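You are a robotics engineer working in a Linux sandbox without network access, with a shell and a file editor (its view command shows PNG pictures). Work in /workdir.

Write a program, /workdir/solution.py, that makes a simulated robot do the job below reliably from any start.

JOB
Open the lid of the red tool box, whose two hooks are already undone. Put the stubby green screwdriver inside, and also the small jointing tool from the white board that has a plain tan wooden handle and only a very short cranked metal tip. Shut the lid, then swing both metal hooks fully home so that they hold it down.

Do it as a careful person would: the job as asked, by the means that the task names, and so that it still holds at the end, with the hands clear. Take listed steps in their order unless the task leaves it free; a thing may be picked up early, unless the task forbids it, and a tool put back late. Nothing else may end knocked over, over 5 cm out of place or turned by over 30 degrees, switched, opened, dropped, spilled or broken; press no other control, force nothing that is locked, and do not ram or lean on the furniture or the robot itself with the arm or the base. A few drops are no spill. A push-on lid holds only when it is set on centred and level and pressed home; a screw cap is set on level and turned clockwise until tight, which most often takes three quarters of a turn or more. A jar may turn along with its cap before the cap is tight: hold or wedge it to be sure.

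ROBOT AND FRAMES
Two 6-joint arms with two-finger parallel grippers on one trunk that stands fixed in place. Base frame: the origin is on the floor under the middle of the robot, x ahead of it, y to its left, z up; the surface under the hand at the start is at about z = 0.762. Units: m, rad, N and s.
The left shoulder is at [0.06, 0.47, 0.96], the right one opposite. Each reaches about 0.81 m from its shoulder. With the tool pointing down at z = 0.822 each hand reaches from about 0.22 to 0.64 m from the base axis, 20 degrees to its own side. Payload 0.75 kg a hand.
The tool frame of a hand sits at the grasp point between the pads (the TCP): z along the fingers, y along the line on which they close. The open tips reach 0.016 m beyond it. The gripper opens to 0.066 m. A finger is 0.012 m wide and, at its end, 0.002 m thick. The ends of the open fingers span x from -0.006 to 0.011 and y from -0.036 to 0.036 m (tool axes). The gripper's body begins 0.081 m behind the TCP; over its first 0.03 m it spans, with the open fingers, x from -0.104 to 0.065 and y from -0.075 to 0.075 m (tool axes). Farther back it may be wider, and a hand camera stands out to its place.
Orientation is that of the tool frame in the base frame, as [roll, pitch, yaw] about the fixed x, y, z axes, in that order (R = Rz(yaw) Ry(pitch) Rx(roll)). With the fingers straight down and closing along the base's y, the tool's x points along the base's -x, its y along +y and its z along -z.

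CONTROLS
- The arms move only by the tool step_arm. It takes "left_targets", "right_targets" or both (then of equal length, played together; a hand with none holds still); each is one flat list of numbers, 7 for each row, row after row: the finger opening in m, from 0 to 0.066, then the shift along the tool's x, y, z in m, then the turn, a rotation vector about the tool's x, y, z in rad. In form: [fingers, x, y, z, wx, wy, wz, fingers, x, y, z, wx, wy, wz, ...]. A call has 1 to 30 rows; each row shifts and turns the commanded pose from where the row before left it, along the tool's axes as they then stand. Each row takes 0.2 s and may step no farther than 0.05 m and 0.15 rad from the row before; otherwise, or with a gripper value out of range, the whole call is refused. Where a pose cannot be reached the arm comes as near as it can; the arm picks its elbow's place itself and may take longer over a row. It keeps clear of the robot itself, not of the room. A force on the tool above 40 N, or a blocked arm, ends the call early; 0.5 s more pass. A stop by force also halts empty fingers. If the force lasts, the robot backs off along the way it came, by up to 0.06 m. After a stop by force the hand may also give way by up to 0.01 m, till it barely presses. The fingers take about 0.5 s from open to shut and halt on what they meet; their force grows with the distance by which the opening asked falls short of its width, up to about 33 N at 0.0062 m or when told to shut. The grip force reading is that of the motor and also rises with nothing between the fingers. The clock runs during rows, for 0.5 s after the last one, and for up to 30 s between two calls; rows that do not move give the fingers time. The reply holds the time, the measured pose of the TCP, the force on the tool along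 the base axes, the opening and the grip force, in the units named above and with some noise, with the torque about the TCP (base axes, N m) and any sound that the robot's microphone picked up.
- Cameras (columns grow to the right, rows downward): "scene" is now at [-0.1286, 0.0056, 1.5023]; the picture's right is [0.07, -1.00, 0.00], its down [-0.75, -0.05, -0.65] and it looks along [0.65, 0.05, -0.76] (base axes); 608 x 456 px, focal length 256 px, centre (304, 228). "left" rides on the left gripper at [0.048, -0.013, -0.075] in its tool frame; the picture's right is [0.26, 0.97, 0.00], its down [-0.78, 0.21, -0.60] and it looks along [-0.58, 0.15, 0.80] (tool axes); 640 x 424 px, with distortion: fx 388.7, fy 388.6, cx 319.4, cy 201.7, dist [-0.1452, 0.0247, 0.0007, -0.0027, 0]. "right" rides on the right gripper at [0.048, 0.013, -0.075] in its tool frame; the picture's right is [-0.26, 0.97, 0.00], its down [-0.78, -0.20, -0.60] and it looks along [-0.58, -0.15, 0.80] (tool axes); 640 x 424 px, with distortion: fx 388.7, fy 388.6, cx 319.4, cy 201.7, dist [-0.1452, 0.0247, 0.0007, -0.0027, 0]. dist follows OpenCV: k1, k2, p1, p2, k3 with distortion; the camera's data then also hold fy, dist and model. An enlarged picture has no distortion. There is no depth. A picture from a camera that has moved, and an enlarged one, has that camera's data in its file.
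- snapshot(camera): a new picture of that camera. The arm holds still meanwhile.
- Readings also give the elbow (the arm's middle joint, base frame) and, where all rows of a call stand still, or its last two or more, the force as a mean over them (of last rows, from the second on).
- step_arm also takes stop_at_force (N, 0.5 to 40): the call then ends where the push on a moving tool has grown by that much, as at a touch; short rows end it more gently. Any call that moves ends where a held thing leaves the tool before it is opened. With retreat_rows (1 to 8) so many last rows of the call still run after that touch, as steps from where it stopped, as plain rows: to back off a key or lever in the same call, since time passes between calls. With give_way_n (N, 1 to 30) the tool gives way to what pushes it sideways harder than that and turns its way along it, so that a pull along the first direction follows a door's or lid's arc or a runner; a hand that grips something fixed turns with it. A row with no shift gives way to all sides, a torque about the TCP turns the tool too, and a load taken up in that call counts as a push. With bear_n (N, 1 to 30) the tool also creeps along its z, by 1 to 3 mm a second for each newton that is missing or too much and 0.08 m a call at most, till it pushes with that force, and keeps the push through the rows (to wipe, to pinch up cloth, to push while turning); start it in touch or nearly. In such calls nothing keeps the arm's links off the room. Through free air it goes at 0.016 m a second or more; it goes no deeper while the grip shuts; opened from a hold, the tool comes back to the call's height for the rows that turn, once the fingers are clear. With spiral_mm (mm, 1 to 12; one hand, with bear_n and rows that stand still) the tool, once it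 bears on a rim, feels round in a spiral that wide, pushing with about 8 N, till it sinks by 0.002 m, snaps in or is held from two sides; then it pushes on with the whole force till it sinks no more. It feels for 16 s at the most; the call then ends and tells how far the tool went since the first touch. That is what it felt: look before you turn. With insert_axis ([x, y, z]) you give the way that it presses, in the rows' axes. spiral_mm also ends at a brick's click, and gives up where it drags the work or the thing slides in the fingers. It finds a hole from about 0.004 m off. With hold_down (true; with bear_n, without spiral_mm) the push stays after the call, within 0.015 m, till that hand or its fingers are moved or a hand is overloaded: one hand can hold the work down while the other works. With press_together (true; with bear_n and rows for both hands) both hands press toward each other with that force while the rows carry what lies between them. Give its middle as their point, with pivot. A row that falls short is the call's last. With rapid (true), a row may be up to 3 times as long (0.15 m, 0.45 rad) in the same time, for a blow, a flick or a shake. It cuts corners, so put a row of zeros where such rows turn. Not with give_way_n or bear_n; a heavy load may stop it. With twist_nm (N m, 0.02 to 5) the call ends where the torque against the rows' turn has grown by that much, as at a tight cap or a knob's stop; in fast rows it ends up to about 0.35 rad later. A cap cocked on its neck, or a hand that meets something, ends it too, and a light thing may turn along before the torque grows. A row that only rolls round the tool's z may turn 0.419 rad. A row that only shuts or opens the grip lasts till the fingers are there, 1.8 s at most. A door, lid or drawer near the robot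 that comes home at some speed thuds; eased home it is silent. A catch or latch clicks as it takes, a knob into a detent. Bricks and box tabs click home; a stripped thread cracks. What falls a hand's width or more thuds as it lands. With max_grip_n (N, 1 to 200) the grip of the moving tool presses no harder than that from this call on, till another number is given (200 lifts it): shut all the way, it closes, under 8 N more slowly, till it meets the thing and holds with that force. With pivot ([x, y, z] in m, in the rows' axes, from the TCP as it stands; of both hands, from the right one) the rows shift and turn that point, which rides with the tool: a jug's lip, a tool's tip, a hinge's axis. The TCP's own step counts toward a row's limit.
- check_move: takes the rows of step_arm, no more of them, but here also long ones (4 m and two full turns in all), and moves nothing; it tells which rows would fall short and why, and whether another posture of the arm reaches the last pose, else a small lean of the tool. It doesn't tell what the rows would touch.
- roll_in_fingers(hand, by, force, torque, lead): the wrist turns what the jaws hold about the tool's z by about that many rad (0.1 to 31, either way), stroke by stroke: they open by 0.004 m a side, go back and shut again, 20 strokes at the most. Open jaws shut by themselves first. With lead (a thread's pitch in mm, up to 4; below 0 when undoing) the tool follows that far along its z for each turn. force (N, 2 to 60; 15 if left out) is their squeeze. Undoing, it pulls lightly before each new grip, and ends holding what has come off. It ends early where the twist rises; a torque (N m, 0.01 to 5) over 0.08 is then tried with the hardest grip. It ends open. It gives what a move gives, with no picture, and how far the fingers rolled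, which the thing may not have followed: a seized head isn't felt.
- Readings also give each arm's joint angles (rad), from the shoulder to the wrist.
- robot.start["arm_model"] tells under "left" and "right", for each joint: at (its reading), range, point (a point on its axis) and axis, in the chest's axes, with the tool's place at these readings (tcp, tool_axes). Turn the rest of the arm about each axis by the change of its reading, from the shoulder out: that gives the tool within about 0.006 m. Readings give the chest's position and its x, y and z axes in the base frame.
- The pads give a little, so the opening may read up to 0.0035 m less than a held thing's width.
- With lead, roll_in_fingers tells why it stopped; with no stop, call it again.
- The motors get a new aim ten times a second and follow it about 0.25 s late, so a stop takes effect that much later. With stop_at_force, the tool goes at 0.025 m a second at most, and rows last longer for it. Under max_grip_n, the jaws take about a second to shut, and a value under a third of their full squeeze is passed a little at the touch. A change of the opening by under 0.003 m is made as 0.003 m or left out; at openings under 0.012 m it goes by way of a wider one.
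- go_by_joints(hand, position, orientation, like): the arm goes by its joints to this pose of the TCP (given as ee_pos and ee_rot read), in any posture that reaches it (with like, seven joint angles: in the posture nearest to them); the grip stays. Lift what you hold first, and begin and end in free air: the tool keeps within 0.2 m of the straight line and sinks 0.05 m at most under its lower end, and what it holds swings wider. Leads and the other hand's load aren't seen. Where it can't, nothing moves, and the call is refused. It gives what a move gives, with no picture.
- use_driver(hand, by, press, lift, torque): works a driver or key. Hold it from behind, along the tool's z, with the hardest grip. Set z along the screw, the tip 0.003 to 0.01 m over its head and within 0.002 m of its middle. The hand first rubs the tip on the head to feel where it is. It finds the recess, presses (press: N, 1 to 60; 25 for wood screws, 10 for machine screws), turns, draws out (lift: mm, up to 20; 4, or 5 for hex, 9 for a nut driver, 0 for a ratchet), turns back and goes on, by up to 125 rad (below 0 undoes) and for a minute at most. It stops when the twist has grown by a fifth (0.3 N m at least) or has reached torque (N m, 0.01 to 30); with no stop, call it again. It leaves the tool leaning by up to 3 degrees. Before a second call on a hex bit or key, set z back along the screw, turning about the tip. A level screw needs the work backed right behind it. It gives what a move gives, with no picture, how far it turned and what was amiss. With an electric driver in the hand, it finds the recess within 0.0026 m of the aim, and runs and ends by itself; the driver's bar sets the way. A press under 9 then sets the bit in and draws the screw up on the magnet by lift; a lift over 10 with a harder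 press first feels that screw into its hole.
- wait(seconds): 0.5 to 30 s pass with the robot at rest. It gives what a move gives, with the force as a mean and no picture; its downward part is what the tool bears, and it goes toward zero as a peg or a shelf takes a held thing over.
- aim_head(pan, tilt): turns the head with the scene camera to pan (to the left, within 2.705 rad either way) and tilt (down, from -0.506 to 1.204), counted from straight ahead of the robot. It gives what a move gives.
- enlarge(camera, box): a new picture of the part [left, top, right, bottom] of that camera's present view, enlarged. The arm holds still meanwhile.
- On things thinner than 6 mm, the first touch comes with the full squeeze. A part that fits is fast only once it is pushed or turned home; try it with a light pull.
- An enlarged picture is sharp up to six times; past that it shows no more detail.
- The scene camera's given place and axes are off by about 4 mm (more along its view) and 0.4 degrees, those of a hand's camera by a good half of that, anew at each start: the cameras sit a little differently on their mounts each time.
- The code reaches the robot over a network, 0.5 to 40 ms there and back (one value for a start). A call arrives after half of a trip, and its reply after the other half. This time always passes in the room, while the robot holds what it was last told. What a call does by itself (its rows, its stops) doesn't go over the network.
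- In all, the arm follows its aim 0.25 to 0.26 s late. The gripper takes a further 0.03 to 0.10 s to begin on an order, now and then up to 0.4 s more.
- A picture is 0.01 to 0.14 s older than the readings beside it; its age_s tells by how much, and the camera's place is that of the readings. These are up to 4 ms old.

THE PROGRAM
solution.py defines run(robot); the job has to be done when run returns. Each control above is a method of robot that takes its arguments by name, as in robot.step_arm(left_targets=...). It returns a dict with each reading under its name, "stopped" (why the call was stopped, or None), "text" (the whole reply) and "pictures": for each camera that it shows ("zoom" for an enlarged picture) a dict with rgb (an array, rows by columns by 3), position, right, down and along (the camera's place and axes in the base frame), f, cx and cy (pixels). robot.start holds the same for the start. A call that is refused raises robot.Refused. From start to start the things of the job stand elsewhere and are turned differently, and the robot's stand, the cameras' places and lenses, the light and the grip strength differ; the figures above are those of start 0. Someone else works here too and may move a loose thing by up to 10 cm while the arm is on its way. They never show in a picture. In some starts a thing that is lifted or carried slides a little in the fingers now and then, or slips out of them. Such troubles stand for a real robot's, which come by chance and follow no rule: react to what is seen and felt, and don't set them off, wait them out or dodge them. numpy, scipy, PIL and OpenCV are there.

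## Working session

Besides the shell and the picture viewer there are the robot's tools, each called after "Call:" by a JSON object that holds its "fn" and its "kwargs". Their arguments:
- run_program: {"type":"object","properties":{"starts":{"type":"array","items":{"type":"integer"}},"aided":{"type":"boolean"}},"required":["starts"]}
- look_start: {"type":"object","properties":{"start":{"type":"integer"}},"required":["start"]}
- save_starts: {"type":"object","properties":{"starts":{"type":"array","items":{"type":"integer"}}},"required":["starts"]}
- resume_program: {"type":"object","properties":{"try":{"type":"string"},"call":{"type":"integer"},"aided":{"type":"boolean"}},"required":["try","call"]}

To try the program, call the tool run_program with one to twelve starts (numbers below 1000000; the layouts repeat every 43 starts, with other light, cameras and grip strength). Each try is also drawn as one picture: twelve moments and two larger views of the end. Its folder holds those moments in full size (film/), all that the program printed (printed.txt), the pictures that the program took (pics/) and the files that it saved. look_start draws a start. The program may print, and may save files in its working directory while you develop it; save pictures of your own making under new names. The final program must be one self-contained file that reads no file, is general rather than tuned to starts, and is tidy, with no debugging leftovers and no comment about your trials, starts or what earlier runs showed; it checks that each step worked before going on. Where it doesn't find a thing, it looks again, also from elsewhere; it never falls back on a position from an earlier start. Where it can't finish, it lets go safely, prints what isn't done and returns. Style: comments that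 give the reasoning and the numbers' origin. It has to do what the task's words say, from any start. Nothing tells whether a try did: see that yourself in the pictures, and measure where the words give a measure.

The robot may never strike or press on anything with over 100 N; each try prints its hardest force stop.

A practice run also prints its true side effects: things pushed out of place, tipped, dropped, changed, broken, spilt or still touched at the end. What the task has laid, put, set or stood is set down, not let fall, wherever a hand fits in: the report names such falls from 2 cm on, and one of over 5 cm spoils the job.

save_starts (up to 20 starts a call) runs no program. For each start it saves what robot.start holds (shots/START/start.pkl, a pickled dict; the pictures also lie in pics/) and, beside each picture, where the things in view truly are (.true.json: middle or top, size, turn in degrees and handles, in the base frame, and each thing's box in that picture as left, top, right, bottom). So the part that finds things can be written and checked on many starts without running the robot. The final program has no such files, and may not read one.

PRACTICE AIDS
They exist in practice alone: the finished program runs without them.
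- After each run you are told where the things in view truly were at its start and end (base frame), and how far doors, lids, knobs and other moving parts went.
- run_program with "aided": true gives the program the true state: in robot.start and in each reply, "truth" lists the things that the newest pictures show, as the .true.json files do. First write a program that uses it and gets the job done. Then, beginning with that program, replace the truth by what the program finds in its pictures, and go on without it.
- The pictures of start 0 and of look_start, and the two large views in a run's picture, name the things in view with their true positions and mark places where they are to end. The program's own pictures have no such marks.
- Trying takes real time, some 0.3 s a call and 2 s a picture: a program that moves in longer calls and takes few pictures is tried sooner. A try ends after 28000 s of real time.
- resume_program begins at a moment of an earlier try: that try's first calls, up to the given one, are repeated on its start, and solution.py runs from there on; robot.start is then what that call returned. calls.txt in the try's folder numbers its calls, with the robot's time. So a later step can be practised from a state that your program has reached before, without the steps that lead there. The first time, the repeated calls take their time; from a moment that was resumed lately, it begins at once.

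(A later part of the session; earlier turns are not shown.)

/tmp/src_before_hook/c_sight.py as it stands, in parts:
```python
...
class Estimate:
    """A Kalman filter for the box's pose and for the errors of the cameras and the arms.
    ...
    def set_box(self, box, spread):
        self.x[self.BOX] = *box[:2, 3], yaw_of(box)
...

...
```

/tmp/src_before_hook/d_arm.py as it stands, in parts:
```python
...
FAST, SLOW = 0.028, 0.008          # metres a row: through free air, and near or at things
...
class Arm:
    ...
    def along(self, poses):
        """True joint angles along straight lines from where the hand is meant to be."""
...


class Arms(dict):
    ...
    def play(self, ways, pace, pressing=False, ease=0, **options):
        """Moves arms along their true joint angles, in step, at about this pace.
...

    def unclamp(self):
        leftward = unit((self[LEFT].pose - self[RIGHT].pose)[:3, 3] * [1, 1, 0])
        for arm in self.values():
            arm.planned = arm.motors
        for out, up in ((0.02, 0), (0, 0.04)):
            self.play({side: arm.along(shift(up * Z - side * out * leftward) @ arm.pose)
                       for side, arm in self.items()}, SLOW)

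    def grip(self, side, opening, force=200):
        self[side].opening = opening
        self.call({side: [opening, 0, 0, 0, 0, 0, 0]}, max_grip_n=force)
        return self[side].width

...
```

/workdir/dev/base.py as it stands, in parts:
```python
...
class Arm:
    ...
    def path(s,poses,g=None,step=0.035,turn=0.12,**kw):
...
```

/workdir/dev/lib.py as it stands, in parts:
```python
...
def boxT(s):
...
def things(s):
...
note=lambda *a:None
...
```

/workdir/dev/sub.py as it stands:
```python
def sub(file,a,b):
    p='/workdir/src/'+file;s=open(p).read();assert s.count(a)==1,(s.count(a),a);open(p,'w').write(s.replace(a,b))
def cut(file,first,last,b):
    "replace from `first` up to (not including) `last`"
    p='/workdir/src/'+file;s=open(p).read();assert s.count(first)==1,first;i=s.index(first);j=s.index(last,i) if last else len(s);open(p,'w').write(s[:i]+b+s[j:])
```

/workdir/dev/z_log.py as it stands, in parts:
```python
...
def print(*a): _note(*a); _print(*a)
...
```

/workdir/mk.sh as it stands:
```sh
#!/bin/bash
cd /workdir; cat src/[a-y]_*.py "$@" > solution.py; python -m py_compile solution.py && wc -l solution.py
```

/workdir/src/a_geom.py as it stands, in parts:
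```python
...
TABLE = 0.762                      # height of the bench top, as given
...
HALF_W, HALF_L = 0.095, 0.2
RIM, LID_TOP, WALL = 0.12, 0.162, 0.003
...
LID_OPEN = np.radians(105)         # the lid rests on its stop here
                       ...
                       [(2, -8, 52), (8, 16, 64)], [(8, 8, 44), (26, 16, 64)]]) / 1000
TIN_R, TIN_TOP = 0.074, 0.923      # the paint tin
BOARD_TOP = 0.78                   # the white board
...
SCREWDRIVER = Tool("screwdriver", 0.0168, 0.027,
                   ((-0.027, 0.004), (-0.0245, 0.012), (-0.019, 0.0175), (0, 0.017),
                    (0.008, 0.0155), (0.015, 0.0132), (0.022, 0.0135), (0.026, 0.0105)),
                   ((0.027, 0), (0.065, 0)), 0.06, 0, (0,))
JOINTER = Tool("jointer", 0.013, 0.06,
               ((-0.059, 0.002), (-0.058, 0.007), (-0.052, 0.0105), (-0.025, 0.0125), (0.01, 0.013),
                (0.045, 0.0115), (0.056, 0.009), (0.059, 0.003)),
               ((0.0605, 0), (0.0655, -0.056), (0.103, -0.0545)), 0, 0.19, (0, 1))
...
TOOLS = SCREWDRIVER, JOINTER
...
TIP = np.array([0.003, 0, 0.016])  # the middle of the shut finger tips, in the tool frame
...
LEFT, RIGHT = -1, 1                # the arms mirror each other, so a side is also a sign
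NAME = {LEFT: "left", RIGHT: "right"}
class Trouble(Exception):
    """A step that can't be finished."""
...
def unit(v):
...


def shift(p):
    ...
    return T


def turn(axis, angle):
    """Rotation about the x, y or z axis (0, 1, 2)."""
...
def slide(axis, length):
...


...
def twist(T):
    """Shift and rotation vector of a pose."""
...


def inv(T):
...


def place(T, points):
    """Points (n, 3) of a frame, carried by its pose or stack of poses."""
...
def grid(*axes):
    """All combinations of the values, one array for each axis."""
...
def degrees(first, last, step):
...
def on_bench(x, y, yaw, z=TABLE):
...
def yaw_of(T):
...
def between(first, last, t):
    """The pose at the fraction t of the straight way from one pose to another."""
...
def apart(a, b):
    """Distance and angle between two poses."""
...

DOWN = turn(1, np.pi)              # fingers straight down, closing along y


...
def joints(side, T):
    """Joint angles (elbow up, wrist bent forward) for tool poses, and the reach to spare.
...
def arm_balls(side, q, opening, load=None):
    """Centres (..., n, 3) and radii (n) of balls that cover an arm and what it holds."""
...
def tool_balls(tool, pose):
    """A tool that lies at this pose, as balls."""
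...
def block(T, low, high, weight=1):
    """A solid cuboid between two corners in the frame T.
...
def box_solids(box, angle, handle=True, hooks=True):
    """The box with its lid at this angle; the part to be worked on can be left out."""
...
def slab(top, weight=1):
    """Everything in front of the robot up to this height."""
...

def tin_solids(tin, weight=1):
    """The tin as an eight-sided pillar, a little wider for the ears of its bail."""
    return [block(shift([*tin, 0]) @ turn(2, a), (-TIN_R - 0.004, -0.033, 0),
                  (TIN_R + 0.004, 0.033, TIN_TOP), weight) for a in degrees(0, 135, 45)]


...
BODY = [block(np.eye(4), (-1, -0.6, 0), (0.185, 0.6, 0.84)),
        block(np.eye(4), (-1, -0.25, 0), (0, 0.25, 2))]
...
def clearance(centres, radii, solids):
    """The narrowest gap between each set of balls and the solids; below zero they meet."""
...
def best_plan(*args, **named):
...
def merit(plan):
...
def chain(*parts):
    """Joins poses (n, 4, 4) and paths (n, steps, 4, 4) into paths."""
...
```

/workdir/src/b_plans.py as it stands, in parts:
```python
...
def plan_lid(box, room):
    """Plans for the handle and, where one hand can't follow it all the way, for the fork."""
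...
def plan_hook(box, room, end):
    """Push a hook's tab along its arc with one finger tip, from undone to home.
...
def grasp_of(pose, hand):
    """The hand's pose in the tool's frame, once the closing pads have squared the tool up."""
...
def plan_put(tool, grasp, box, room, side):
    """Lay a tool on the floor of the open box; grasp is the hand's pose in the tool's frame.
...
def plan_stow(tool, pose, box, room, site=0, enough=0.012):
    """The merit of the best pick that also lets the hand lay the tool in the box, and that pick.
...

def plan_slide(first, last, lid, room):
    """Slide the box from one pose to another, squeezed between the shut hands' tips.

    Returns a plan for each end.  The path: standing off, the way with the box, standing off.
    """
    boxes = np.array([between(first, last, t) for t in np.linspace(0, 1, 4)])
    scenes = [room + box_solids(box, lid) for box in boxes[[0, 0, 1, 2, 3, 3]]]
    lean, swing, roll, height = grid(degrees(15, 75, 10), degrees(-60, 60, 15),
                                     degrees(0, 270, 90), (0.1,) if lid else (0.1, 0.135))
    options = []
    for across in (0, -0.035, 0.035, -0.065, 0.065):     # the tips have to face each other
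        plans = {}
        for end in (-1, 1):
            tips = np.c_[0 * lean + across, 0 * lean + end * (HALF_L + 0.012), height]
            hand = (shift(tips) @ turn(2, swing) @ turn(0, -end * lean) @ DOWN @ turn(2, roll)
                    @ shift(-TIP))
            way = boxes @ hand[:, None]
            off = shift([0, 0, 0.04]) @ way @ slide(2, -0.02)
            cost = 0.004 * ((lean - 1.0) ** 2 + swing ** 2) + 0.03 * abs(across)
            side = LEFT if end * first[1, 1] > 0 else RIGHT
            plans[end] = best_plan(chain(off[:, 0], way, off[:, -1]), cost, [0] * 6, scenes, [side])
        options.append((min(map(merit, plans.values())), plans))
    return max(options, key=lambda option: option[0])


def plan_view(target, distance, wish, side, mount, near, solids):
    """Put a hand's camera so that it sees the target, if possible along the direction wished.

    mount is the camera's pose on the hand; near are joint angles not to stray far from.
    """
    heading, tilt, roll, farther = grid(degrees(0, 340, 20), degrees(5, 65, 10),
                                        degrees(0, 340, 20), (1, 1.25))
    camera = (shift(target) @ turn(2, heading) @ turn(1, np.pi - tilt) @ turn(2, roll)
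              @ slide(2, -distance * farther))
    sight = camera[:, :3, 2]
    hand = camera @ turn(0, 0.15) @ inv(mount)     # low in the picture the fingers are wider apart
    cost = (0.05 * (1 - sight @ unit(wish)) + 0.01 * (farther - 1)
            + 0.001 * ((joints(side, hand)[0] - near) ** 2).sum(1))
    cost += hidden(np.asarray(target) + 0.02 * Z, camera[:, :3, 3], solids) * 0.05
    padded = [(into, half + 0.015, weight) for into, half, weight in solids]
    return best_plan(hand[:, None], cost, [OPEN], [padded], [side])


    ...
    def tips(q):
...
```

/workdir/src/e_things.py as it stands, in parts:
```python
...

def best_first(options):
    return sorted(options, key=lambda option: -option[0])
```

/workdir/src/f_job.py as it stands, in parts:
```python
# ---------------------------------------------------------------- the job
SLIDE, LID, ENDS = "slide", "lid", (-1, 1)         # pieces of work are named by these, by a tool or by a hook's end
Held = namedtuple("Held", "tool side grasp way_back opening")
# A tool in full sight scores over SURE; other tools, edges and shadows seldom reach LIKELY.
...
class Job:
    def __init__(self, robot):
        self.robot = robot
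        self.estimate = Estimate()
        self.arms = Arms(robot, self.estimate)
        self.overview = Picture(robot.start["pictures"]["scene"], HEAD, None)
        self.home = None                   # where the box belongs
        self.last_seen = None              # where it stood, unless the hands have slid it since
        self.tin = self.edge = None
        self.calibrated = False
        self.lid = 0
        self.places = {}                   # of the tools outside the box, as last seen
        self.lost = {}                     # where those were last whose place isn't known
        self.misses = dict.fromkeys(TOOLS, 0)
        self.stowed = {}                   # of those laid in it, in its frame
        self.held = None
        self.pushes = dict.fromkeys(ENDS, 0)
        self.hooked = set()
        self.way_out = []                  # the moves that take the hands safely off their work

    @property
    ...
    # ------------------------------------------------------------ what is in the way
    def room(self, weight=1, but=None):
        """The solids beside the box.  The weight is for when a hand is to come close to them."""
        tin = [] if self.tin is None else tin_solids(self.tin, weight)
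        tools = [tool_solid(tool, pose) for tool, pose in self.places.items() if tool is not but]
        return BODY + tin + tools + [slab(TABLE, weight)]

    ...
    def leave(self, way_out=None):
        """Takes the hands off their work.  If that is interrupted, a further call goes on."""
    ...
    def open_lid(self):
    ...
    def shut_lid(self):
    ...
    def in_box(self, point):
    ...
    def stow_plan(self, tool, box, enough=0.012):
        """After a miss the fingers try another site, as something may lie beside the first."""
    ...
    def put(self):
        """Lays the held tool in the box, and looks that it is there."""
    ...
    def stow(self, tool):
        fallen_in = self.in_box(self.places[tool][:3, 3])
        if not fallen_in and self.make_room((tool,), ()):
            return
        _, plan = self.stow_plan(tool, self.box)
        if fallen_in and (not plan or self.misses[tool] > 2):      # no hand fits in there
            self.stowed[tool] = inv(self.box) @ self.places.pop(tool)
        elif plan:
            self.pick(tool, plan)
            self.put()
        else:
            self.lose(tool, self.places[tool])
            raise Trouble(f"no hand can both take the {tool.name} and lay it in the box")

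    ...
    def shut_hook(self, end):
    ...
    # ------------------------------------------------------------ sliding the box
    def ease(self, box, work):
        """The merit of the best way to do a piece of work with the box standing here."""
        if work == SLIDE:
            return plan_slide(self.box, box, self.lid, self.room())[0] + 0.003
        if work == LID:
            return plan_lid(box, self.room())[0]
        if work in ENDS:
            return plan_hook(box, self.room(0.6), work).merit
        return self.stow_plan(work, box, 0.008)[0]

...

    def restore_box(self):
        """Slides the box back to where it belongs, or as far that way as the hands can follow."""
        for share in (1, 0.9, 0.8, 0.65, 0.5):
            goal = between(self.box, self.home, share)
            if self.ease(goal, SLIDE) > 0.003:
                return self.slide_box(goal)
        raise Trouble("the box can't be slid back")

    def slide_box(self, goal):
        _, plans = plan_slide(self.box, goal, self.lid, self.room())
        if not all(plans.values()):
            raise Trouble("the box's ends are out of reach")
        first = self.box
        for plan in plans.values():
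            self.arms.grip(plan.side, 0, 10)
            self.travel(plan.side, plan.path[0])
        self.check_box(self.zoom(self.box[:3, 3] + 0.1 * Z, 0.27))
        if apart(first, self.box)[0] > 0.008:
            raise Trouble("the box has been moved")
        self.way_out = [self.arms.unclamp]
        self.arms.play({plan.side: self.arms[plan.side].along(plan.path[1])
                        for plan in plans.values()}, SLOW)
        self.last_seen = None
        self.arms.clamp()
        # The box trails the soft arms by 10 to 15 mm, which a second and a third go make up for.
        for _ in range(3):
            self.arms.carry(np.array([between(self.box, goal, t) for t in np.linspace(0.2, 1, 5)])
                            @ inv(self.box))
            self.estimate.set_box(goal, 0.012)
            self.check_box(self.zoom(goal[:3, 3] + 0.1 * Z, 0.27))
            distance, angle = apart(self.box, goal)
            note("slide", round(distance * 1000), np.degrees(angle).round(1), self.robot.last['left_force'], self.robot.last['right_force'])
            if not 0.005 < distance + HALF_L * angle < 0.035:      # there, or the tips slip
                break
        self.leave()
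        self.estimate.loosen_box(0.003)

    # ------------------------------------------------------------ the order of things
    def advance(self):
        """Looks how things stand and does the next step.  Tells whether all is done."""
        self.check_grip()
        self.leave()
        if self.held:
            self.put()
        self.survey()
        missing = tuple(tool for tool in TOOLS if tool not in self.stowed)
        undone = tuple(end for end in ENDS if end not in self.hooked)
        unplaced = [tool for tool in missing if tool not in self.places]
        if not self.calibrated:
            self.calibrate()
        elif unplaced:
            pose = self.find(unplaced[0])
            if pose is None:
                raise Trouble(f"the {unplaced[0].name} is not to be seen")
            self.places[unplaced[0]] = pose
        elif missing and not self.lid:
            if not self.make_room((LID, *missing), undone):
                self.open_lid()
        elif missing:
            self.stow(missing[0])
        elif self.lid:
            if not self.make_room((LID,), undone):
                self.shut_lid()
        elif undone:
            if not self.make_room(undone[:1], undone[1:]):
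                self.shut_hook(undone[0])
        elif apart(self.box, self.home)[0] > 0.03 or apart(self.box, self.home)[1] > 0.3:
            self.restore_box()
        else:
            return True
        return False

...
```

```bash
cd /workdir/dev; cat > m1.py <<'EOF'
from lib import *
for s in [0,4,6,10,21,23,25,20][int(sys.argv[1])::2]:
    home=boxT(s);sd,jt,tin=things(s)
    room=lambda w=1:BODY+tin_solids(tin,w)+[slab(TABLE,w)]
    dx,dy,da=grid(np.arange(-0.08,0.021,0.02),np.arange(-0.06,0.061,0.02),degrees(-30,30,6))
    B=on_bench(home[0,3]+dx,home[1,3]+dy,yaw_of(home)+da)
    cost=np.maximum(np.hypot(dx,dy)/0.05,np.abs(da)/np.radians(30))+0.2*(np.hypot(dx,dy)/0.05+np.abs(da)/np.radians(30))
    patch=np.array(grid(np.linspace(-1,1,9),np.linspace(-1,1,17),[1])).T
    outline=patch[np.abs(patch[:,:2]).max(1)==1]*[HALF_W,HALF_L,0.03]
    then=place(B,outline);ok=(clearance(then,0,room()[:-1])>0.012)&(then[...,0].max(1)<place(home,outline)[:,0].max()+0.005)
    n=0;t=time.time();bad=1 if s!=6 else -1
    print('layout',s,home[:2,3].round(3),np.degrees(yaw_of(home)).round(),'tin',tin)
    for i in np.argsort(cost):
        if not ok[i]:continue
        h=plan_hook(B[i],room(0.6),bad).merit
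        if h<0.003:continue
        h2=plan_hook(B[i],room(0.6),-bad).merit
        if h2<0.003:continue
        r=[plan_lid(B[i],room())[0],plan_stow(SCREWDRIVER,sd,B[i],room(3),0,0.008)[0],plan_stow(JOINTER,jt,B[i],room(3),0,0.008)[0],h,h2]
        good=min(r)>0.004
        if good or n==0: print('  ',(np.array([dx[i],dy[i]])*1000).round(),np.degrees(da[i]).round(),(np.array(r)*1000).round().clip(-99),'OK' if good else '',flush=True)
        n+=0.01+good
        if n>3 or time.time()-t>130:break
EOF
export OMP_NUM_THREADS=1; python m1.py 0 > /tmp/a.txt & time python m1.py 1 > /tmp/b.txt; wait; cat /tmp/a.txt /tmp/b.txt | sed 's/  */ /g'
```

```text
layout 0 [0.407 0.034] -17.0 tin [0.38, 0.41]
 [0. 0.] 0.0 [ 8. -99. 16. 5. 21.] 
 [0. 0.] 6.0 [21. 10. 17. 12. 21.] OK
 [0. 0.] 12.0 [19. 12. 17. 17. 20.] OK
 [-20. 0.] 6.0 [21. 11. 17. 15. 21.] OK
layout 6 [ 0.415 -0.211] 37.0 tin [0.43, 0.16]
 [-20. -20.] -18.0 [12. -3. 5. 6. 6.] 
 [-40. 0.] -12.0 [19. 11. 9. 5. 8.] OK
 [-40. 0.] -18.0 [21. 10. 9. 11. 5.] OK
 [-40. 20.] -12.0 [18. 9. 10. 4. 9.] OK
layout 21 [ 0.412 -0.232] -21.0 tin [0.38, 0.11]
 [-20. 0.] 24.0 [ 9. 11. 17. 4. 19.] 
 [ 0. 20.] 24.0 [ 9. 5. 16. 7. 18.] OK
 [-20. 20.] 24.0 [ 8. 11. 17. 5. 19.] OK
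 [ 0. 40.] 24.0 [ 9. 5. 16. 5. 18.] OK
layout 25 [ 0.445 -0.15 ] -10.0 tin [0.38, 0.21]
 [0. 0.] 12.0 [ 8. 8. 12. 7. 15.] OK
 [-20. 0.] 12.0 [ 9. 8. 17. 10. 18.] OK
 [ 0. 20.] 12.0 [ 8. 9. 12. 9. 16.] OK
layout 4 [ 0.388 -0.139] -21.0 tin [0.38, 0.21]
 [0. 0.] 12.0 [15. 10. 18. 3. 21.] 
 [-20. 0.] 12.0 [16. 11. 18. 8. 21.] OK
 [ 0. 20.] 12.0 [17. 11. 18. 4. 21.] OK
 [0. 0.] 18.0 [11. 11. 18. 11. 21.] OK
layout 10 [0.376 0.058] -39.0 tin [0.38, 0.36]
 [ 0. -20.] 18.0 [ 21. -99. 17. 7. 21.] 
 [0. 0.] 24.0 [21. 9. 17. 11. 21.] OK
 [-20. 0.] 24.0 [21. 12. 17. 15. 21.] OK
 [ 0. -20.] 24.0 [21. 9. 17. 13. 21.] OK
layout 23 [ 0.366 -0.136] -21.0 tin [0.38, 0.21]
 [0. 0.] 12.0 [16. 11. 18. 8. 21.] OK
 [-20. 0.] 12.0 [17. 11. 18. 11. 21.] OK
 [ 0. -20.] 12.0 [15. 11. 18. 6. 21.] OK
layout 20 [ 0.446 -0.123] 13.0 tin [0.48, 0.21]
 [-40. 0.] 0.0 [ 9. 11. 10. 4. 12.] OK
 [-60. 0.] 0.0 [ 9. 13. 11. 7. 15.] OK
 [-60. 0.] 6.0 [ 9. 13. 8. 8. 10.] OK
real	3m58.523s
user	3m49.081s
sys	0m4.260s
```

```bash
cd /workdir/dev; cat > m2.py <<'EOF'
from lib import *
for s,tool in [(20,JOINTER),(6,JOINTER),(15,JOINTER),(35,JOINTER),(34,JOINTER),(6,SCREWDRIVER),(23,SCREWDRIVER),(25,SCREWDRIVER),(36,SCREWDRIVER)]:
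    box=boxT(s);sd,jt,tin=things(s);pose=jt if tool is JOINTER else sd
    room=BODY+tin_solids(tin,3)+[slab(TABLE,3)]
    m,pick=plan_stow(tool,pose,box,room,0,0.008)
    g=grasp_of(pose,pick.path[2]);put=plan_put(tool,g,box,room,pick.side)
    q,sp=joints(pick.side,put.path);gap=clearance(*arm_balls(pick.side,q,put.opening,tool_balls(tool,inv(g))),box_solids(box,LID_OPEN))
    laid=inv(box)@put.path[0]@inv(g)
    print(s,tool.name,'m %.0f pick %.0f put %.0f'%(m*1000,pick.merit*1000,put.merit*1000),'pickdir',pick.path[2][:3,2].round(2),'pick spare',(joints(pick.side,pick.path)[1]*1000).round(),'| put gap',(gap*1000).round(),'spare',(sp*1000).round(),'fall %.0f'%((laid[2,3]-WALL-tool.radius)*1000),'at',laid[:2,3].round(2),'dir',(inv(box)@put.path[0])[:3,2].round(2))
EOF
OMP_NUM_THREADS=1 python m2.py | sed 's/  */ /g'
```

```text
20 jointer m 2 pick -8 put 5 pickdir [ 0.42 0.07 -0.9 ] pick spare [7. 5. 8. 1.] | put gap [ 8. 25. 50. 69.] spare [73. 81. 80. 60.] fall 40 at [-0. -0.11] dir [-0.01 0.03 -1. ]
6 jointer m 2 pick 9 put 2 pickdir [ 0.44 0.47 -0.77] pick spare [48. 34. 25. 34.] | put gap [ 4. 5. 12. 41.] spare [62. 64. 48. 31.] fall 37 at [-0.04 0.03] dir [-0.38 0.15 -0.91]
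15 jointer m 5 pick 15 put 5 pickdir [ 0.18 0.11 -0.98] pick spare [34. 44. 40. 39.] | put gap [ 6. 11. 11. 37.] spare [68. 77. 77. 58.] fall 32 at [ 0.02 -0.14] dir [ 0.14 -0. -0.99]
35 jointer m 6 pick 15 put 6 pickdir [ 0.18 0.11 -0.98] pick spare [34. 44. 40. 39.] | put gap [ 6. 11. 11. 37.] spare [69. 78. 79. 60.] fall 32 at [ 0.02 -0.14] dir [ 0.14 -0. -0.99]
34 jointer m 7 pick 12 put 7 pickdir [ 0.12 -0.03 -0.99] pick spare [22. 33. 36. 28.] | put gap [ 7. 11. 11. 20.] spare [60. 66. 62. 45.] fall 32 at [ 0.02 -0.08] dir [-0.27 0.16 -0.95]
6 screwdriver m 4 pick 16 put 4 pickdir [ 0. -0.64 -0.77] pick spare [111. 102. 92. 111.] | put gap [ 7. 8. 24. 42.] spare [-1. 15. 26. 33.] fall 3 at [-0. 0.06] dir [-0. -0.6 -0.8]
23 screwdriver m 4 pick 10 put 4 pickdir [ 0. -0.87 -0.5 ] pick spare [87. 88. 82. 93.] | put gap [ 1. 1. 26. 27.] spare [23. 39. 51. 52.] fall 12 at [0.02 0.06] dir [ 0.17 -0.63 -0.76]
25 screwdriver m -4 pick 10 put -4 pickdir [ 0. -0.87 -0.5 ] pick spare [87. 88. 82. 93.] | put gap [ 5. 1. 26. 27.] spare [-1. 13. 22. 26.] fall 12 at [0.02 0.06] dir [ 0.17 -0.63 -0.76]
36 screwdriver m 8 pick 20 put 8 pickdir [-0. 0.17 -0.98] pick spare [ 72. 92. 102. 80.] | put gap [ 3. 11. 37. 60.] spare [64. 77. 87. 91.] fall 12 at [-0.02 0.08] dir [-0.2 -0.49 -0.85]
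```

```bash
cd /workdir/dev; cat > e1.py <<'EOF'
from sub import *
cut('b_plans.py','def plan_slide(','def plan_view(','''def plan_slide(first, last, lid, room):
    """Slide the box from one pose to another, squeezed between the shut hands' tips.

    To turn it, the tips sit near opposite corners, so that they push rather than drag by friction.
    Returns the merit and a plan for each end.  The path: standing off, the way, standing off.
    """
    boxes = np.array([between(first, last, t) for t in np.linspace(0, 1, 4)])
    scenes = [room + box_solids(box, lid) for box in boxes[[0, 0, 1, 2, 3, 3]]]
    drags = place(inv(first) @ last, [-HALF_L * Y, HALF_L * Y])[:, 0]
    stagger = 0.065 * np.clip((drags[1] - drags[0]) / (np.abs(drags).max() + 0.005), -1, 1)
    lean, swing, roll = grid(degrees(20, 80, 10), degrees(-75, 75, 15), degrees(0, 315, 45))
    options = []
    for aside in (0, -0.035, 0.035, -0.065, 0.065):
        plans = []
        for end in (-1, 1):
            across = np.clip(aside + end * stagger, -0.065, 0.065)
            way = boxes @ (shift([across, end * (HALF_L + 0.012), RIM - 0.015]) @ turn(2, swing)
                           @ turn(0, -end * lean) @ DOWN @ turn(2, roll) @ shift(-TIP))[:, None]
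            off = shift(0.04 * Z + 0.012 * end * boxes[:, :3, 1]) @ way
            cost = 0.003 * ((lean - 1) ** 2 + swing ** 2) + 0.05 * abs(aside)
            side = LEFT if end * first[1, 1] > 0 else RIGHT
            plans.append(best_plan(chain(off[:, 0], way, off[:, -1]), cost, [0] * 6, scenes, [side]))
        options.append((min(map(merit, plans)), plans))
    return max(options, key=lambda option: option[0])


''')
sub('a_geom.py','''def tin_solids(tin, weight=1):
    """The tin as an eight-sided pillar, a little wider for the ears of its bail."""
    return [block(shift([*tin, 0]) @ turn(2, a), (-TIN_R - 0.004, -0.033, 0),
                  (TIN_R + 0.004, 0.033, TIN_TOP), weight) for a in degrees(0, 135, 45)]
''','''def tin_solids(tin, weight=1, margin=0):
    """The tin as an eight-sided pillar, a little wider for the ears of its bail."""
    half = (TIN_R + 0.004 + margin) * np.array([1, np.tan(np.pi / 8), 0])
    return [block(shift([*tin, 0]) @ turn(2, a), -half, half + (TIN_TOP + margin) * Z, weight)
            for a in degrees(0, 135, 45)]
''')
EOF
python e1.py; cat > m3.py <<'EOF'
from lib import *
for s,dx,dy,da in [(0,0,0,9),(4,0,0,18),(4,-20,0,12),(6,-40,0,-12),(6,-40,0,-18),(10,0,0,24),(21,0,20,24),(21,-20,0,24),(23,0,0,12),(25,0,0,12),(20,-40,0,0)]:
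    home=boxT(s);sd,jt,tin=things(s);goal=on_bench(home[0,3]+dx/1000,home[1,3]+dy/1000,yaw_of(home)+np.radians(da))
    t=time.time();m,plans=plan_slide(home,goal,0,BODY+tin_solids(tin,1,0.012)+[slab(TABLE)])
    line='%d %d %d %d: %.0f'%(s,dx,dy,da,m*1000)
    for p in plans:
        if p:
            q,sp=joints(p.side,p.path);h=inv(home)@p.path[1]
            line+=' | %s m %.0f x %.0f dir %s y %s sp %.0f tin %.0f'%(NAME[p.side][0],p.merit*1000,place(h,[TIP])[0,0]*1000,h[:3,2].round(1),h[:3,1].round(1),sp.min()*1000,clearance(*arm_balls(p.side,q,0),tin_solids(tin)).min()*1000)
    print(line,'%.1fs'%(time.time()-t))
EOF
OMP_NUM_THREADS=1 python m3.py | sed 's/  */ /g'
```

```text
0 0 0 9: 9 | r m 18 x 65 dir [ 0. 0.9 -0.3] y [ 0. -0.3 -0.9] sp 39 tin 516 | l m 9 x -0 dir [-0.4 -0.4 -0.9] y [ 0.9 -0.1 -0.4] sp 35 tin 29 0.1s
4 0 0 18: -1000 | r m 21 x 65 dir [ 0. 0.9 -0.3] y [0. 0.3 0.9] sp 46 tin 486 0.1s
4 -20 0 12: -1000 | r m 21 x 65 dir [ 0. 0.9 -0.3] y [0. 0.3 0.9] sp 46 tin 489 0.1s
6 -40 0 -12: 19 | r m 20 x -65 dir [ 0. 0.6 -0.8] y [-0. 0.8 0.6] sp 36 tin 491 | l m 19 x 65 dir [ 0.4 -0.7 -0.6] y [-0.4 -0.7 0.5] sp 28 tin 37 0.1s
6 -40 0 -18: 17 | r m 20 x -65 dir [ 0. 0.6 -0.8] y [-0. 0.8 0.6] sp 36 tin 491 | l m 17 x 65 dir [ 0.5 -0.5 -0.6] y [-0.2 -0.8 0.5] sp 42 tin 33 0.1s
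10 0 0 24: -1000 | r m 20 x 65 dir [-0.4 0.8 -0.5] y [0.4 0.7 0.6] sp 34 tin 430 0.1s
21 0 20 24: -1000 | r m 21 x 65 dir [ 0. 0.9 -0.3] y [0. 0.3 0.9] sp 52 tin 457 0.1s
21 -20 0 24: -1000 | r m 21 x 65 dir [ 0. 0.9 -0.3] y [ 0. -0.3 -0.9] sp 49 tin 474 0.1s
23 0 0 12: -1000 | r m 21 x 65 dir [ 0. 0.9 -0.3] y [ 0. -0.3 -0.9] sp 33 tin 486 0.1s
25 0 0 12: -1000 | r m 21 x 65 dir [ 0. 0.9 -0.3] y [0. 0.3 0.9] sp 50 tin 501 0.1s
20 -40 0 0: 16 | r m 18 x -65 dir [ 0. 0.9 -0.3] y [ 0. -0.3 -0.9] sp 58 tin 474 | l m 16 x -65 dir [ 0. -0.5 -0.9] y [ 0. -0.9 0.5] sp 31 tin 36 0.1s
```

```bash
cd /workdir/dev; cat > e1.py <<'EOF'
from sub import *
sub('b_plans.py','''    lean, swing, roll = grid(degrees(20, 80, 10), degrees(-75, 75, 15), degrees(0, 315, 45))
''','''    lean, swing, roll, height = grid(degrees(20, 80, 7.5), degrees(-75, 75, 15), degrees(0, 330, 30),
                                     (0.105,) if lid else (0.105, 0.146))
''')
sub('b_plans.py','''            way = boxes @ (shift([across, end * (HALF_L + 0.012), RIM - 0.015]) @ turn(2, swing)
                           @ turn(0, -end * lean) @ DOWN @ turn(2, roll) @ shift(-TIP))[:, None]
''','''            way = boxes @ (shift([across, end * (HALF_L + 0.012), 0]) @ slide(2, height) @ turn(2, swing)
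                           @ turn(0, -end * lean) @ DOWN @ turn(2, roll) @ shift(-TIP))[:, None]
''')
sub('b_plans.py','swing ** 2) + 0.05 * abs(aside)','swing ** 2) + 0.05 * (abs(aside) + height - 0.105)')
EOF
python e1.py; sed -i 's/BODY+tin_solids(tin,1,0.012)+/BODY+tin_solids(tin,1,0.012)+[tool_solid(SCREWDRIVER,sd)]+/; s/x %.0f dir/at %s dir/; s/place(h,\[TIP\])\[0,0\]\*1000/(place(h,[TIP])[0,::2]*1000).round()/' m3.py;  OMP_NUM_THREADS=1 python m3.py | sed 's/  */ /g'
```

```text
0 0 0 9: 15 | r m 21 at [ 65. 105.] dir [ 0. 1. -0.3] y [ 0. -0.3 -1. ] sp 36 tin 516 | l m 15 at [-65. 146.] dir [-0.2 -0.4 -0.9] y [-0. 0.9 -0.4] sp 67 tin 32 0.3s
4 0 0 18: 13 | r m 19 at [ 65. 105.] dir [ 0. 1. -0.3] y [0. 0.3 1. ] sp 46 tin 486 | l m 13 at [-30. 146.] dir [ 0. -0.3 -0.9] y [ 0. 0.9 -0.3] sp 32 tin 26 0.3s
4 -20 0 12: 13 | r m 19 at [ 65. 105.] dir [ 0. 1. -0.3] y [ 0. -0.3 -1. ] sp 43 tin 489 | l m 13 at [-30. 146.] dir [ 0. -0.3 -0.9] y [ 0. 0.9 -0.3] sp 32 tin 26 0.3s
6 -40 0 -12: 19 | r m 20 at [-65. 105.] dir [ 0.2 0.8 -0.5] y [-0.4 0.6 0.7] sp 34 tin 499 | l m 19 at [ 65. 105.] dir [ 0.4 -0.7 -0.5] y [-0.2 -0.7 0.7] sp 37 tin 36 0.2s
6 -40 0 -18: 18 | r m 20 at [-65. 105.] dir [ 0.2 0.8 -0.5] y [-0.4 0.6 0.7] sp 34 tin 499 | l m 18 at [ 65. 105.] dir [ 0.6 -0.6 -0.5] y [ 0.4 0.8 -0.4] sp 30 tin 22 0.3s
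10 0 0 24: -1000 | r m 19 at [ 65. 105.] dir [-0.4 0.7 -0.5] y [0.6 0.7 0.4] sp 40 tin 430 0.4s
21 0 20 24: -9 | r m 19 at [ 65. 105.] dir [ 0. 1. -0.3] y [-0. 0.3 1. ] sp 49 tin 457 | l m -9 at [-30. 146.] dir [ 0.3 -0.1 -0.9] y [ 0.2 -1. 0.2] sp -0 tin 18 0.3s
21 -20 0 24: 6 | r m 21 at [ 65. 105.] dir [ 0. 1. -0.3] y [ 0. -0.3 -1. ] sp 46 tin 475 | l m 6 at [-65. 146.] dir [ 0.3 -0.2 -0.9] y [ 0.5 -0.8 0.3] sp 30 tin 19 0.3s
23 0 0 12: 12 | r m 19 at [ 65. 105.] dir [ 0. 1. -0.3] y [ 0. -0.3 -1. ] sp 33 tin 486 | l m 12 at [-30. 146.] dir [ 0. -0.3 -0.9] y [-0. 0.9 -0.3] sp 49 tin 24 0.3s
25 0 0 12: 15 | r m 21 at [ 65. 105.] dir [ 0. 1. -0.3] y [-0. 0.3 1. ] sp 47 tin 501 | l m 15 at [-65. 146.] dir [ 0. -0.3 -0.9] y [ 0. 0.9 -0.3] sp 60 tin 29 0.3s
20 -40 0 0: 17 | r m 21 at [ 0. 105.] dir [ 0. 1. -0.3] y [ 0. -0.3 -1. ] sp 46 tin 460 | l m 17 at [ -0. 146.] dir [ 0. -0.5 -0.9] y [ 0. -0.9 0.5] sp 61 tin 32 0.3s
```

```bash
cd /workdir/dev; cat > e1.py <<'EOF'
from sub import *
cut('b_plans.py','def plan_slide(','def plan_view(','''def plan_slide(first, last, lid, room):
    """Slide the box from one pose to another, squeezed between the shut hands' tips.

    To turn it, the tips best sit near opposite corners, where they push more than they drag.
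    Returns the merit and a plan for each end.  The path: standing off, the way, standing off.
    """
    boxes = np.array([between(first, last, t) for t in np.linspace(0, 1, 5)])
    gaps = clearance(place(boxes, OUTLINE), 0, room)
    if gaps.min() < min(gaps[0] - 0.001, 0):
        return -1, []
    scenes = [room + box_solids(box, lid) for box in (first, *boxes, last)]
    lean, swing, roll, height = grid(degrees(20, 80, 7.5), degrees(-75, 75, 15), degrees(0, 330, 30),
                                     (0.105,) if lid else (0.105, 0.146))
    hand = slide(2, height) @ turn(2, swing)
    cost = 0.003 * ((lean - 1) ** 2 + swing ** 2) + 0.05 * (height - 0.105)
    plans = {}
    for end, across in itertools.product(ENDS, np.linspace(-0.065, 0.065, 5)):
        way = boxes @ (shift([across, end * (HALF_L + 0.012), 0]) @ hand @ turn(0, -end * lean)
                       @ DOWN @ turn(2, roll) @ shift(-TIP))[:, None]
        off = shift(0.04 * Z + 0.008 * end * boxes[:, :3, 1]) @ way
        plans[end, across] = best_plan(chain(off[:, 0], way, off[:, -1]), cost, [0] * 7, scenes,
                                       [LEFT if end * first[1, 1] > 0 else RIGHT])
    drags = place(inv(first) @ last, np.outer(ENDS, HALF_L * Y))[:, 0]
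    stagger = 0.13 * np.clip((drags[1] - drags[0]) / (np.abs(drags).max() + 0.005), -1, 1)
    return best_first((min(merit(plans[a]), merit(plans[b])) - 0.06 * abs(b[1] - a[1] - stagger),
                       [plans[a], plans[b]]) for a in plans for b in plans if a[0] < b[0])[0]


''')
sub('a_geom.py','''TIN_R, TIN_TOP =''','''ENDS = -1, 1                       # the box's ends, and the hooks there, go by the sign of their y
TIN_R, TIN_TOP =''')
sub('a_geom.py','''DOWN = turn(1, np.pi)              # fingers straight down, closing along y
''','''def best_first(options):
    return sorted(options, key=lambda option: -option[0])


DOWN = turn(1, np.pi)              # fingers straight down, closing along y
# Points all round the box, 25 mm apart and a little above the bench.
OUTLINE = np.array([(x * HALF_W / 4, y * HALF_L / 8, 0.03) for x in range(-4, 5)
                    for y in range(-8, 9) if abs(x) == 4 or abs(y) == 8])
''')
sub('e_things.py','''

def best_first(options):
    return sorted(options, key=lambda option: -option[0])
''','')
sub('f_job.py','''SLIDE, LID, ENDS = "slide", "lid", (-1, 1)         # pieces of work are named by these, by a tool or by a hook's end
''','''SLIDE, LID = "slide", "lid"        # a piece of work is named by these, a tool or a hook's end
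''')
sub('f_job.py','''    def room(self, weight=1, but=None):
        """The solids beside the box.  The weight is for when a hand is to come close to them."""
        tin = [] if self.tin is None else tin_solids(self.tin, weight)
''','''    def room(self, weight=1, but=None, margin=0):
        """The solids beside the box.  The weight is for when a hand is to come close to them."""
        tin = [] if self.tin is None else tin_solids(self.tin, weight, margin)
''')
cut('f_job.py','    def ease(','    def restore_box(','''    def slide_plan(self, goal):
        """The squeezing hands give way and sag by about 10 mm, so the tin is given that margin."""
        return plan_slide(self.box, goal, self.lid, self.room(margin=0.01))

    def ease(self, box, work):
        """The merit of the best way to do a piece of work with the box standing here."""
        if work == SLIDE:
            return self.slide_plan(box)[0] + 0.003
        if work == LID:
            return plan_lid(box, self.room())[0]
        if work in ENDS:                   # a finger that grazes the box still pushes the hook
            return plan_hook(box, self.room(0.6), work).merit + 0.005
        return self.stow_plan(work, box, 0.009)[0]

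    def in_place(self, box, share):
        """Whether the box has used no more than this share of the 5 cm and 30 degrees allowed."""
        distance, angle = apart(self.home, box)
        return distance < share * 0.05 and angle < share * np.radians(30)

    def stands(self):
        """Other places for the box as (cost, pose), the cheapest first.

        A slide costs 6 mm of merit and 3 mm for each 0.1 m of the way; from afar the box has to
        be slid back as well.  It stays on the bench, and no nearer the board than it was.
        """
        x, y, yaw = grid(np.linspace(-0.12, 0.02, 8), np.linspace(-0.08, 0.08, 9), degrees(-48, 48, 6))
        boxes = shift(np.c_[x, y, 0 * x]) @ self.home @ turn(2, yaw)
        then = place(boxes, OUTLINE)
        free = ((boxes[:, 0, 3] - HALF_W > min(self.edge, self.home[0, 3] - HALF_W - 0.02))
                & (then[..., 0].max(1) < place(self.home, OUTLINE)[:, 0].max() + 0.005))
        far = np.linalg.norm(then - place(self.box, OUTLINE), axis=2).mean(1)
        return sorted(((0.006 + 0.03 * way + 0.006 * (not self.in_place(box, 0.83)), box)
                       for way, box in zip(far[free], boxes[free]) if way > 0.015),
                      key=lambda stand: stand[0])

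    def make_room(self, works):
        """Slides the box if the work that is left goes badly where it stands.  Tells if it did.

        A place is worth the least merit of that work, up to 9 mm.  If no place will do for all
        of it, one is sought for the next piece alone.
        """
        def worth(box, wanted, to_beat):
            least = 0.009
            for work in list(wanted):
                least = min(least, 1 if work == SLIDE and box is here else self.ease(box, work))
                if least <= to_beat:       # at the next place this is likely to fail again
                    wanted.sort(key=lambda other: other != work)
                    break
            return least

        here = self.box
        for wanted in ([SLIDE, *works], [SLIDE, works[0]]):
            best = max(worth(here, wanted, -0.012) - 0.003 * self.setbacks, -0.012)
            goal = None
            for cost, stand in self.stands():
                if 0.009 - cost > best:
                    value = worth(stand, wanted, best + cost) - cost
                    best, goal = (value, stand) if value > best else (best, goal)
            if best > -0.012:
                break
        note("room", works if 0 else len(works), round(best * 1000), goal is not None and (twist(inv(here) @ goal)[[0, 1, 5]] * [1000, 1000, 57.3]).round())
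        if goal is not None:
            self.slide_box(goal)
        return goal is not None

''')
sub('f_job.py','''        _, plans = plan_slide(self.box, goal, self.lid, self.room())
        if not all(plans.values()):
            raise Trouble("the box's ends are out of reach")
        first = self.box
        for plan in plans.values():
''','''        _, plans = self.slide_plan(goal)
        first = self.box
        for plan in plans:
''')
sub('f_job.py','''        self.arms.play({plan.side: self.arms[plan.side].along(plan.path[1])
                        for plan in plans.values()}, SLOW)
''','''        self.arms.play({plan.side: self.arms[plan.side].along(plan.path[1]) for plan in plans}, SLOW)
''')
sub('f_job.py','''            if not 0.005 < distance + HALF_L * angle < 0.035:      # there, or the tips slip
                break
        self.leave()
''','''            if not 0.008 < distance + HALF_L * angle < 0.035:      # there, or the tips slip
                break
        self.leave()
        self.setbacks = 0
''')
sub('f_job.py','''        if not fallen_in and self.make_room((tool,), ()):
            return
''','')
cut('f_job.py','''        elif missing and not self.lid:''','''        else:
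            return True''','''        elif works:
            if self.make_room(works):
                pass
            elif works[0] == LID:
                self.shut_lid() if self.lid else self.open_lid()
            elif missing:
                self.stow(works[0])
            else:
                self.shut_hook(works[0])
        elif not self.in_place(self.box, 0.92):
            self.restore_box()
''')
sub('f_job.py','''        unplaced = [tool''','''        works = ((*missing, LID) if self.lid else (LID, *missing) * bool(missing)) + undone
        unplaced = [tool''')
sub('f_job.py','''        self.hooked = set()
''','''        self.hooked = set()
        self.setbacks = 0                  # tries that have failed since the last step that worked
''')
cut('d_arm.py','    def unclamp(','    def grip(','''    def unclamp(self):
        """First takes back the lead that dragged the box, else the hands would spring on with it."""
        leftward = unit((self[LEFT].pose - self[RIGHT].pose)[:3, 3] * [1, 1, 0])
        ahead = np.cross(leftward, Z)
        ways = {}
        for side, arm in self.items():
            eased = shift(ahead * ((arm.pose - arm.aim)[:3, 3] @ ahead)) @ arm.aim
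            off = shift(-0.022 * side * leftward) @ eased
            ways[side] = arm.along([eased, off, shift(0.04 * Z) @ off])
        self.play(ways, SLOW)

''')
EOF
python e1.py; cat > m4.py <<'EOF'
from lib import *
import lib
class J(Job):
    def __init__(j,s):
        j.estimate=Estimate();j.home=boxT(s);j.estimate.set_box(j.home,0.001);sd,jt,j.tin=things(s);j.tin=np.array(j.tin)
        j.places={SCREWDRIVER:sd,JOINTER:jt};j.stowed={};j.lid=0;j.misses=dict.fromkeys(TOOLS,0);j.setbacks=0;j.edge=j.tin[0]-0.165;j.n={}
    def ease(j,box,w):
        t=time.time();r=Job.ease(j,box,w);k=getattr(w,'name',w);a=j.n.setdefault(k,[0,0]);a[0]+=1;a[1]+=round(time.time()-t,1);return r
    def slide_box(j,goal):
        m,plans=j.slide_plan(goal)
        print('   goal',((goal-j.home)[:2,3]*1000).round(),np.degrees(yaw_of(inv(j.home)@goal)).round(),'slide %.0f'%(m*1000),[(place(inv(j.home)@p.path[1],[TIP])[0,::2]*1000).round() for p in plans],[round(Job.ease(j,goal,w)*1000) for w in (LID,*TOOLS,*ENDS)])
if __name__=='__main__':
  for s in [0,4,6,10,21,23,25,20,39,2][int(sys.argv[1])::2]:
    j=J(s);t=time.time();r=j.make_room((LID,*TOOLS,*ENDS));print(s,r,'%.0fs'%(time.time()-t),{k:v[0] for k,v in j.n.items()},flush=True)
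EOF
export OMP_NUM_THREADS=1; python m4.py 0 > /tmp/a.txt & time python m4.py 1 > /tmp/b.txt; wait; cat /tmp/a.txt /tmp/b.txt | sed 's/  */ /g; s/array//g'
```

```text
 goal [0. 0.] 6.0 slide 15 [([ 65., 105.]), ([-65., 146.])] [21, 10, 17, 26, 18]
0 True 22s {'lid': 2, 'screwdriver': 2, 'slide': 1, 'jointer': 1, -1: 1, 1: 1}
 goal [-40. 0.] -12.0 slide 19 [([-65., 105.]), ([ 65., 105.])] [15, 11, 9, 10, 13]
6 True 71s {'lid': 5, 'screwdriver': 11, 'jointer': 4, -1: 45, 'slide': 4, 1: 5}
 goal [-20. 0.] 24.0 slide 7 [([ 65., 105.]), ([-65., 146.])] [9, 11, 17, 24, 9]
21 True 95s {'lid': 5, 'screwdriver': 37, 'slide': 10, 'jointer': 4, -1: 4, 1: 35}
 goal [-20. 20.] 6.0 slide 13 [([ 65., 105.]), ([-32., 146.])] [10, 10, 17, 25, 10]
25 True 43s {'lid': 7, 'screwdriver': 8, 'jointer': 6, -1: 6, 1: 12, 'slide': 6}
39 False 8s {'lid': 1, 'screwdriver': 1, 'jointer': 1, -1: 1, 1: 1}
 goal [0. 0.] 12.0 slide 14 [([ 65., 105.]), ([-65., 146.])] [15, 10, 18, 26, 9]
4 True 40s {'lid': 6, 'screwdriver': 6, 'slide': 5, 'jointer': 5, -1: 5, 1: 18}
 goal [ 0. -20.] 24.0 slide 9 [([ 65., 105.]), ([ 33., 146.])] [21, 10, 17, 26, 18]
10 True 398s {'lid': 4, 'screwdriver': 57, 'slide': 15, 'jointer': 3, -1: 3, 1: 3}
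 goal [-20. 0.] 6.0 slide 14 [([ 65., 105.]), ([-32., 146.])] [18, 10, 18, 26, 9]
23 True 34s {'lid': 4, 'screwdriver': 4, 'jointer': 4, -1: 4, 1: 12, 'slide': 3}
20 False 47s {'lid': 3, 'screwdriver': 3, 'jointer': 8, -1: 2, 1: 30, 'slide': 2}
2 False 3s {'lid': 1, 'screwdriver': 1, 'jointer': 1, -1: 1, 1: 1}
real	8m42.204s
user	12m22.245s
sys	0m14.786s
```

```bash
cd /workdir/dev; cat > e1.py <<'EOF'
from sub import *
cut('f_job.py','''        elif works:''','''        elif not self.in_place(self.box, 0.92)''','''        elif works:
            if not self.make_room(works):
                self.setbacks += 1
                self.do(works[0])
            self.setbacks = 0
''')
sub('f_job.py','''        self.leave()
        self.setbacks = 0
''','''        self.leave()
''')
sub('f_job.py','0.003 * self.setbacks','0.002 * self.setbacks')
sub('f_job.py','''    def advance(self):''','''    def do(self, work):
        if work in TOOLS:
            self.stow(work)
        elif work in ENDS:
            self.shut_hook(work)
        elif self.lid:
            self.shut_lid()
        else:
            self.open_lid()

    def advance(self):''')
sub('f_job.py','''        fallen_in = self.in_box(self.places[tool][:3, 3])
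        _, plan = self.stow_plan(tool, self.box)
''','''        fallen_in = self.in_box(self.places[tool][:3, 3])
        _, plan = self.stow_plan(tool, self.box)
''')
sub('f_job.py','''        return self.stow_plan(work, box, 0.009)[0]
''','''        return 1 if self.in_box(self.places[work][:3, 3]) else self.stow_plan(work, box, 0.009)[0]
''')
EOF
python e1.py; cd ..; ./mk.sh dev/z_log.py
```

```text
2051 solution.py
```

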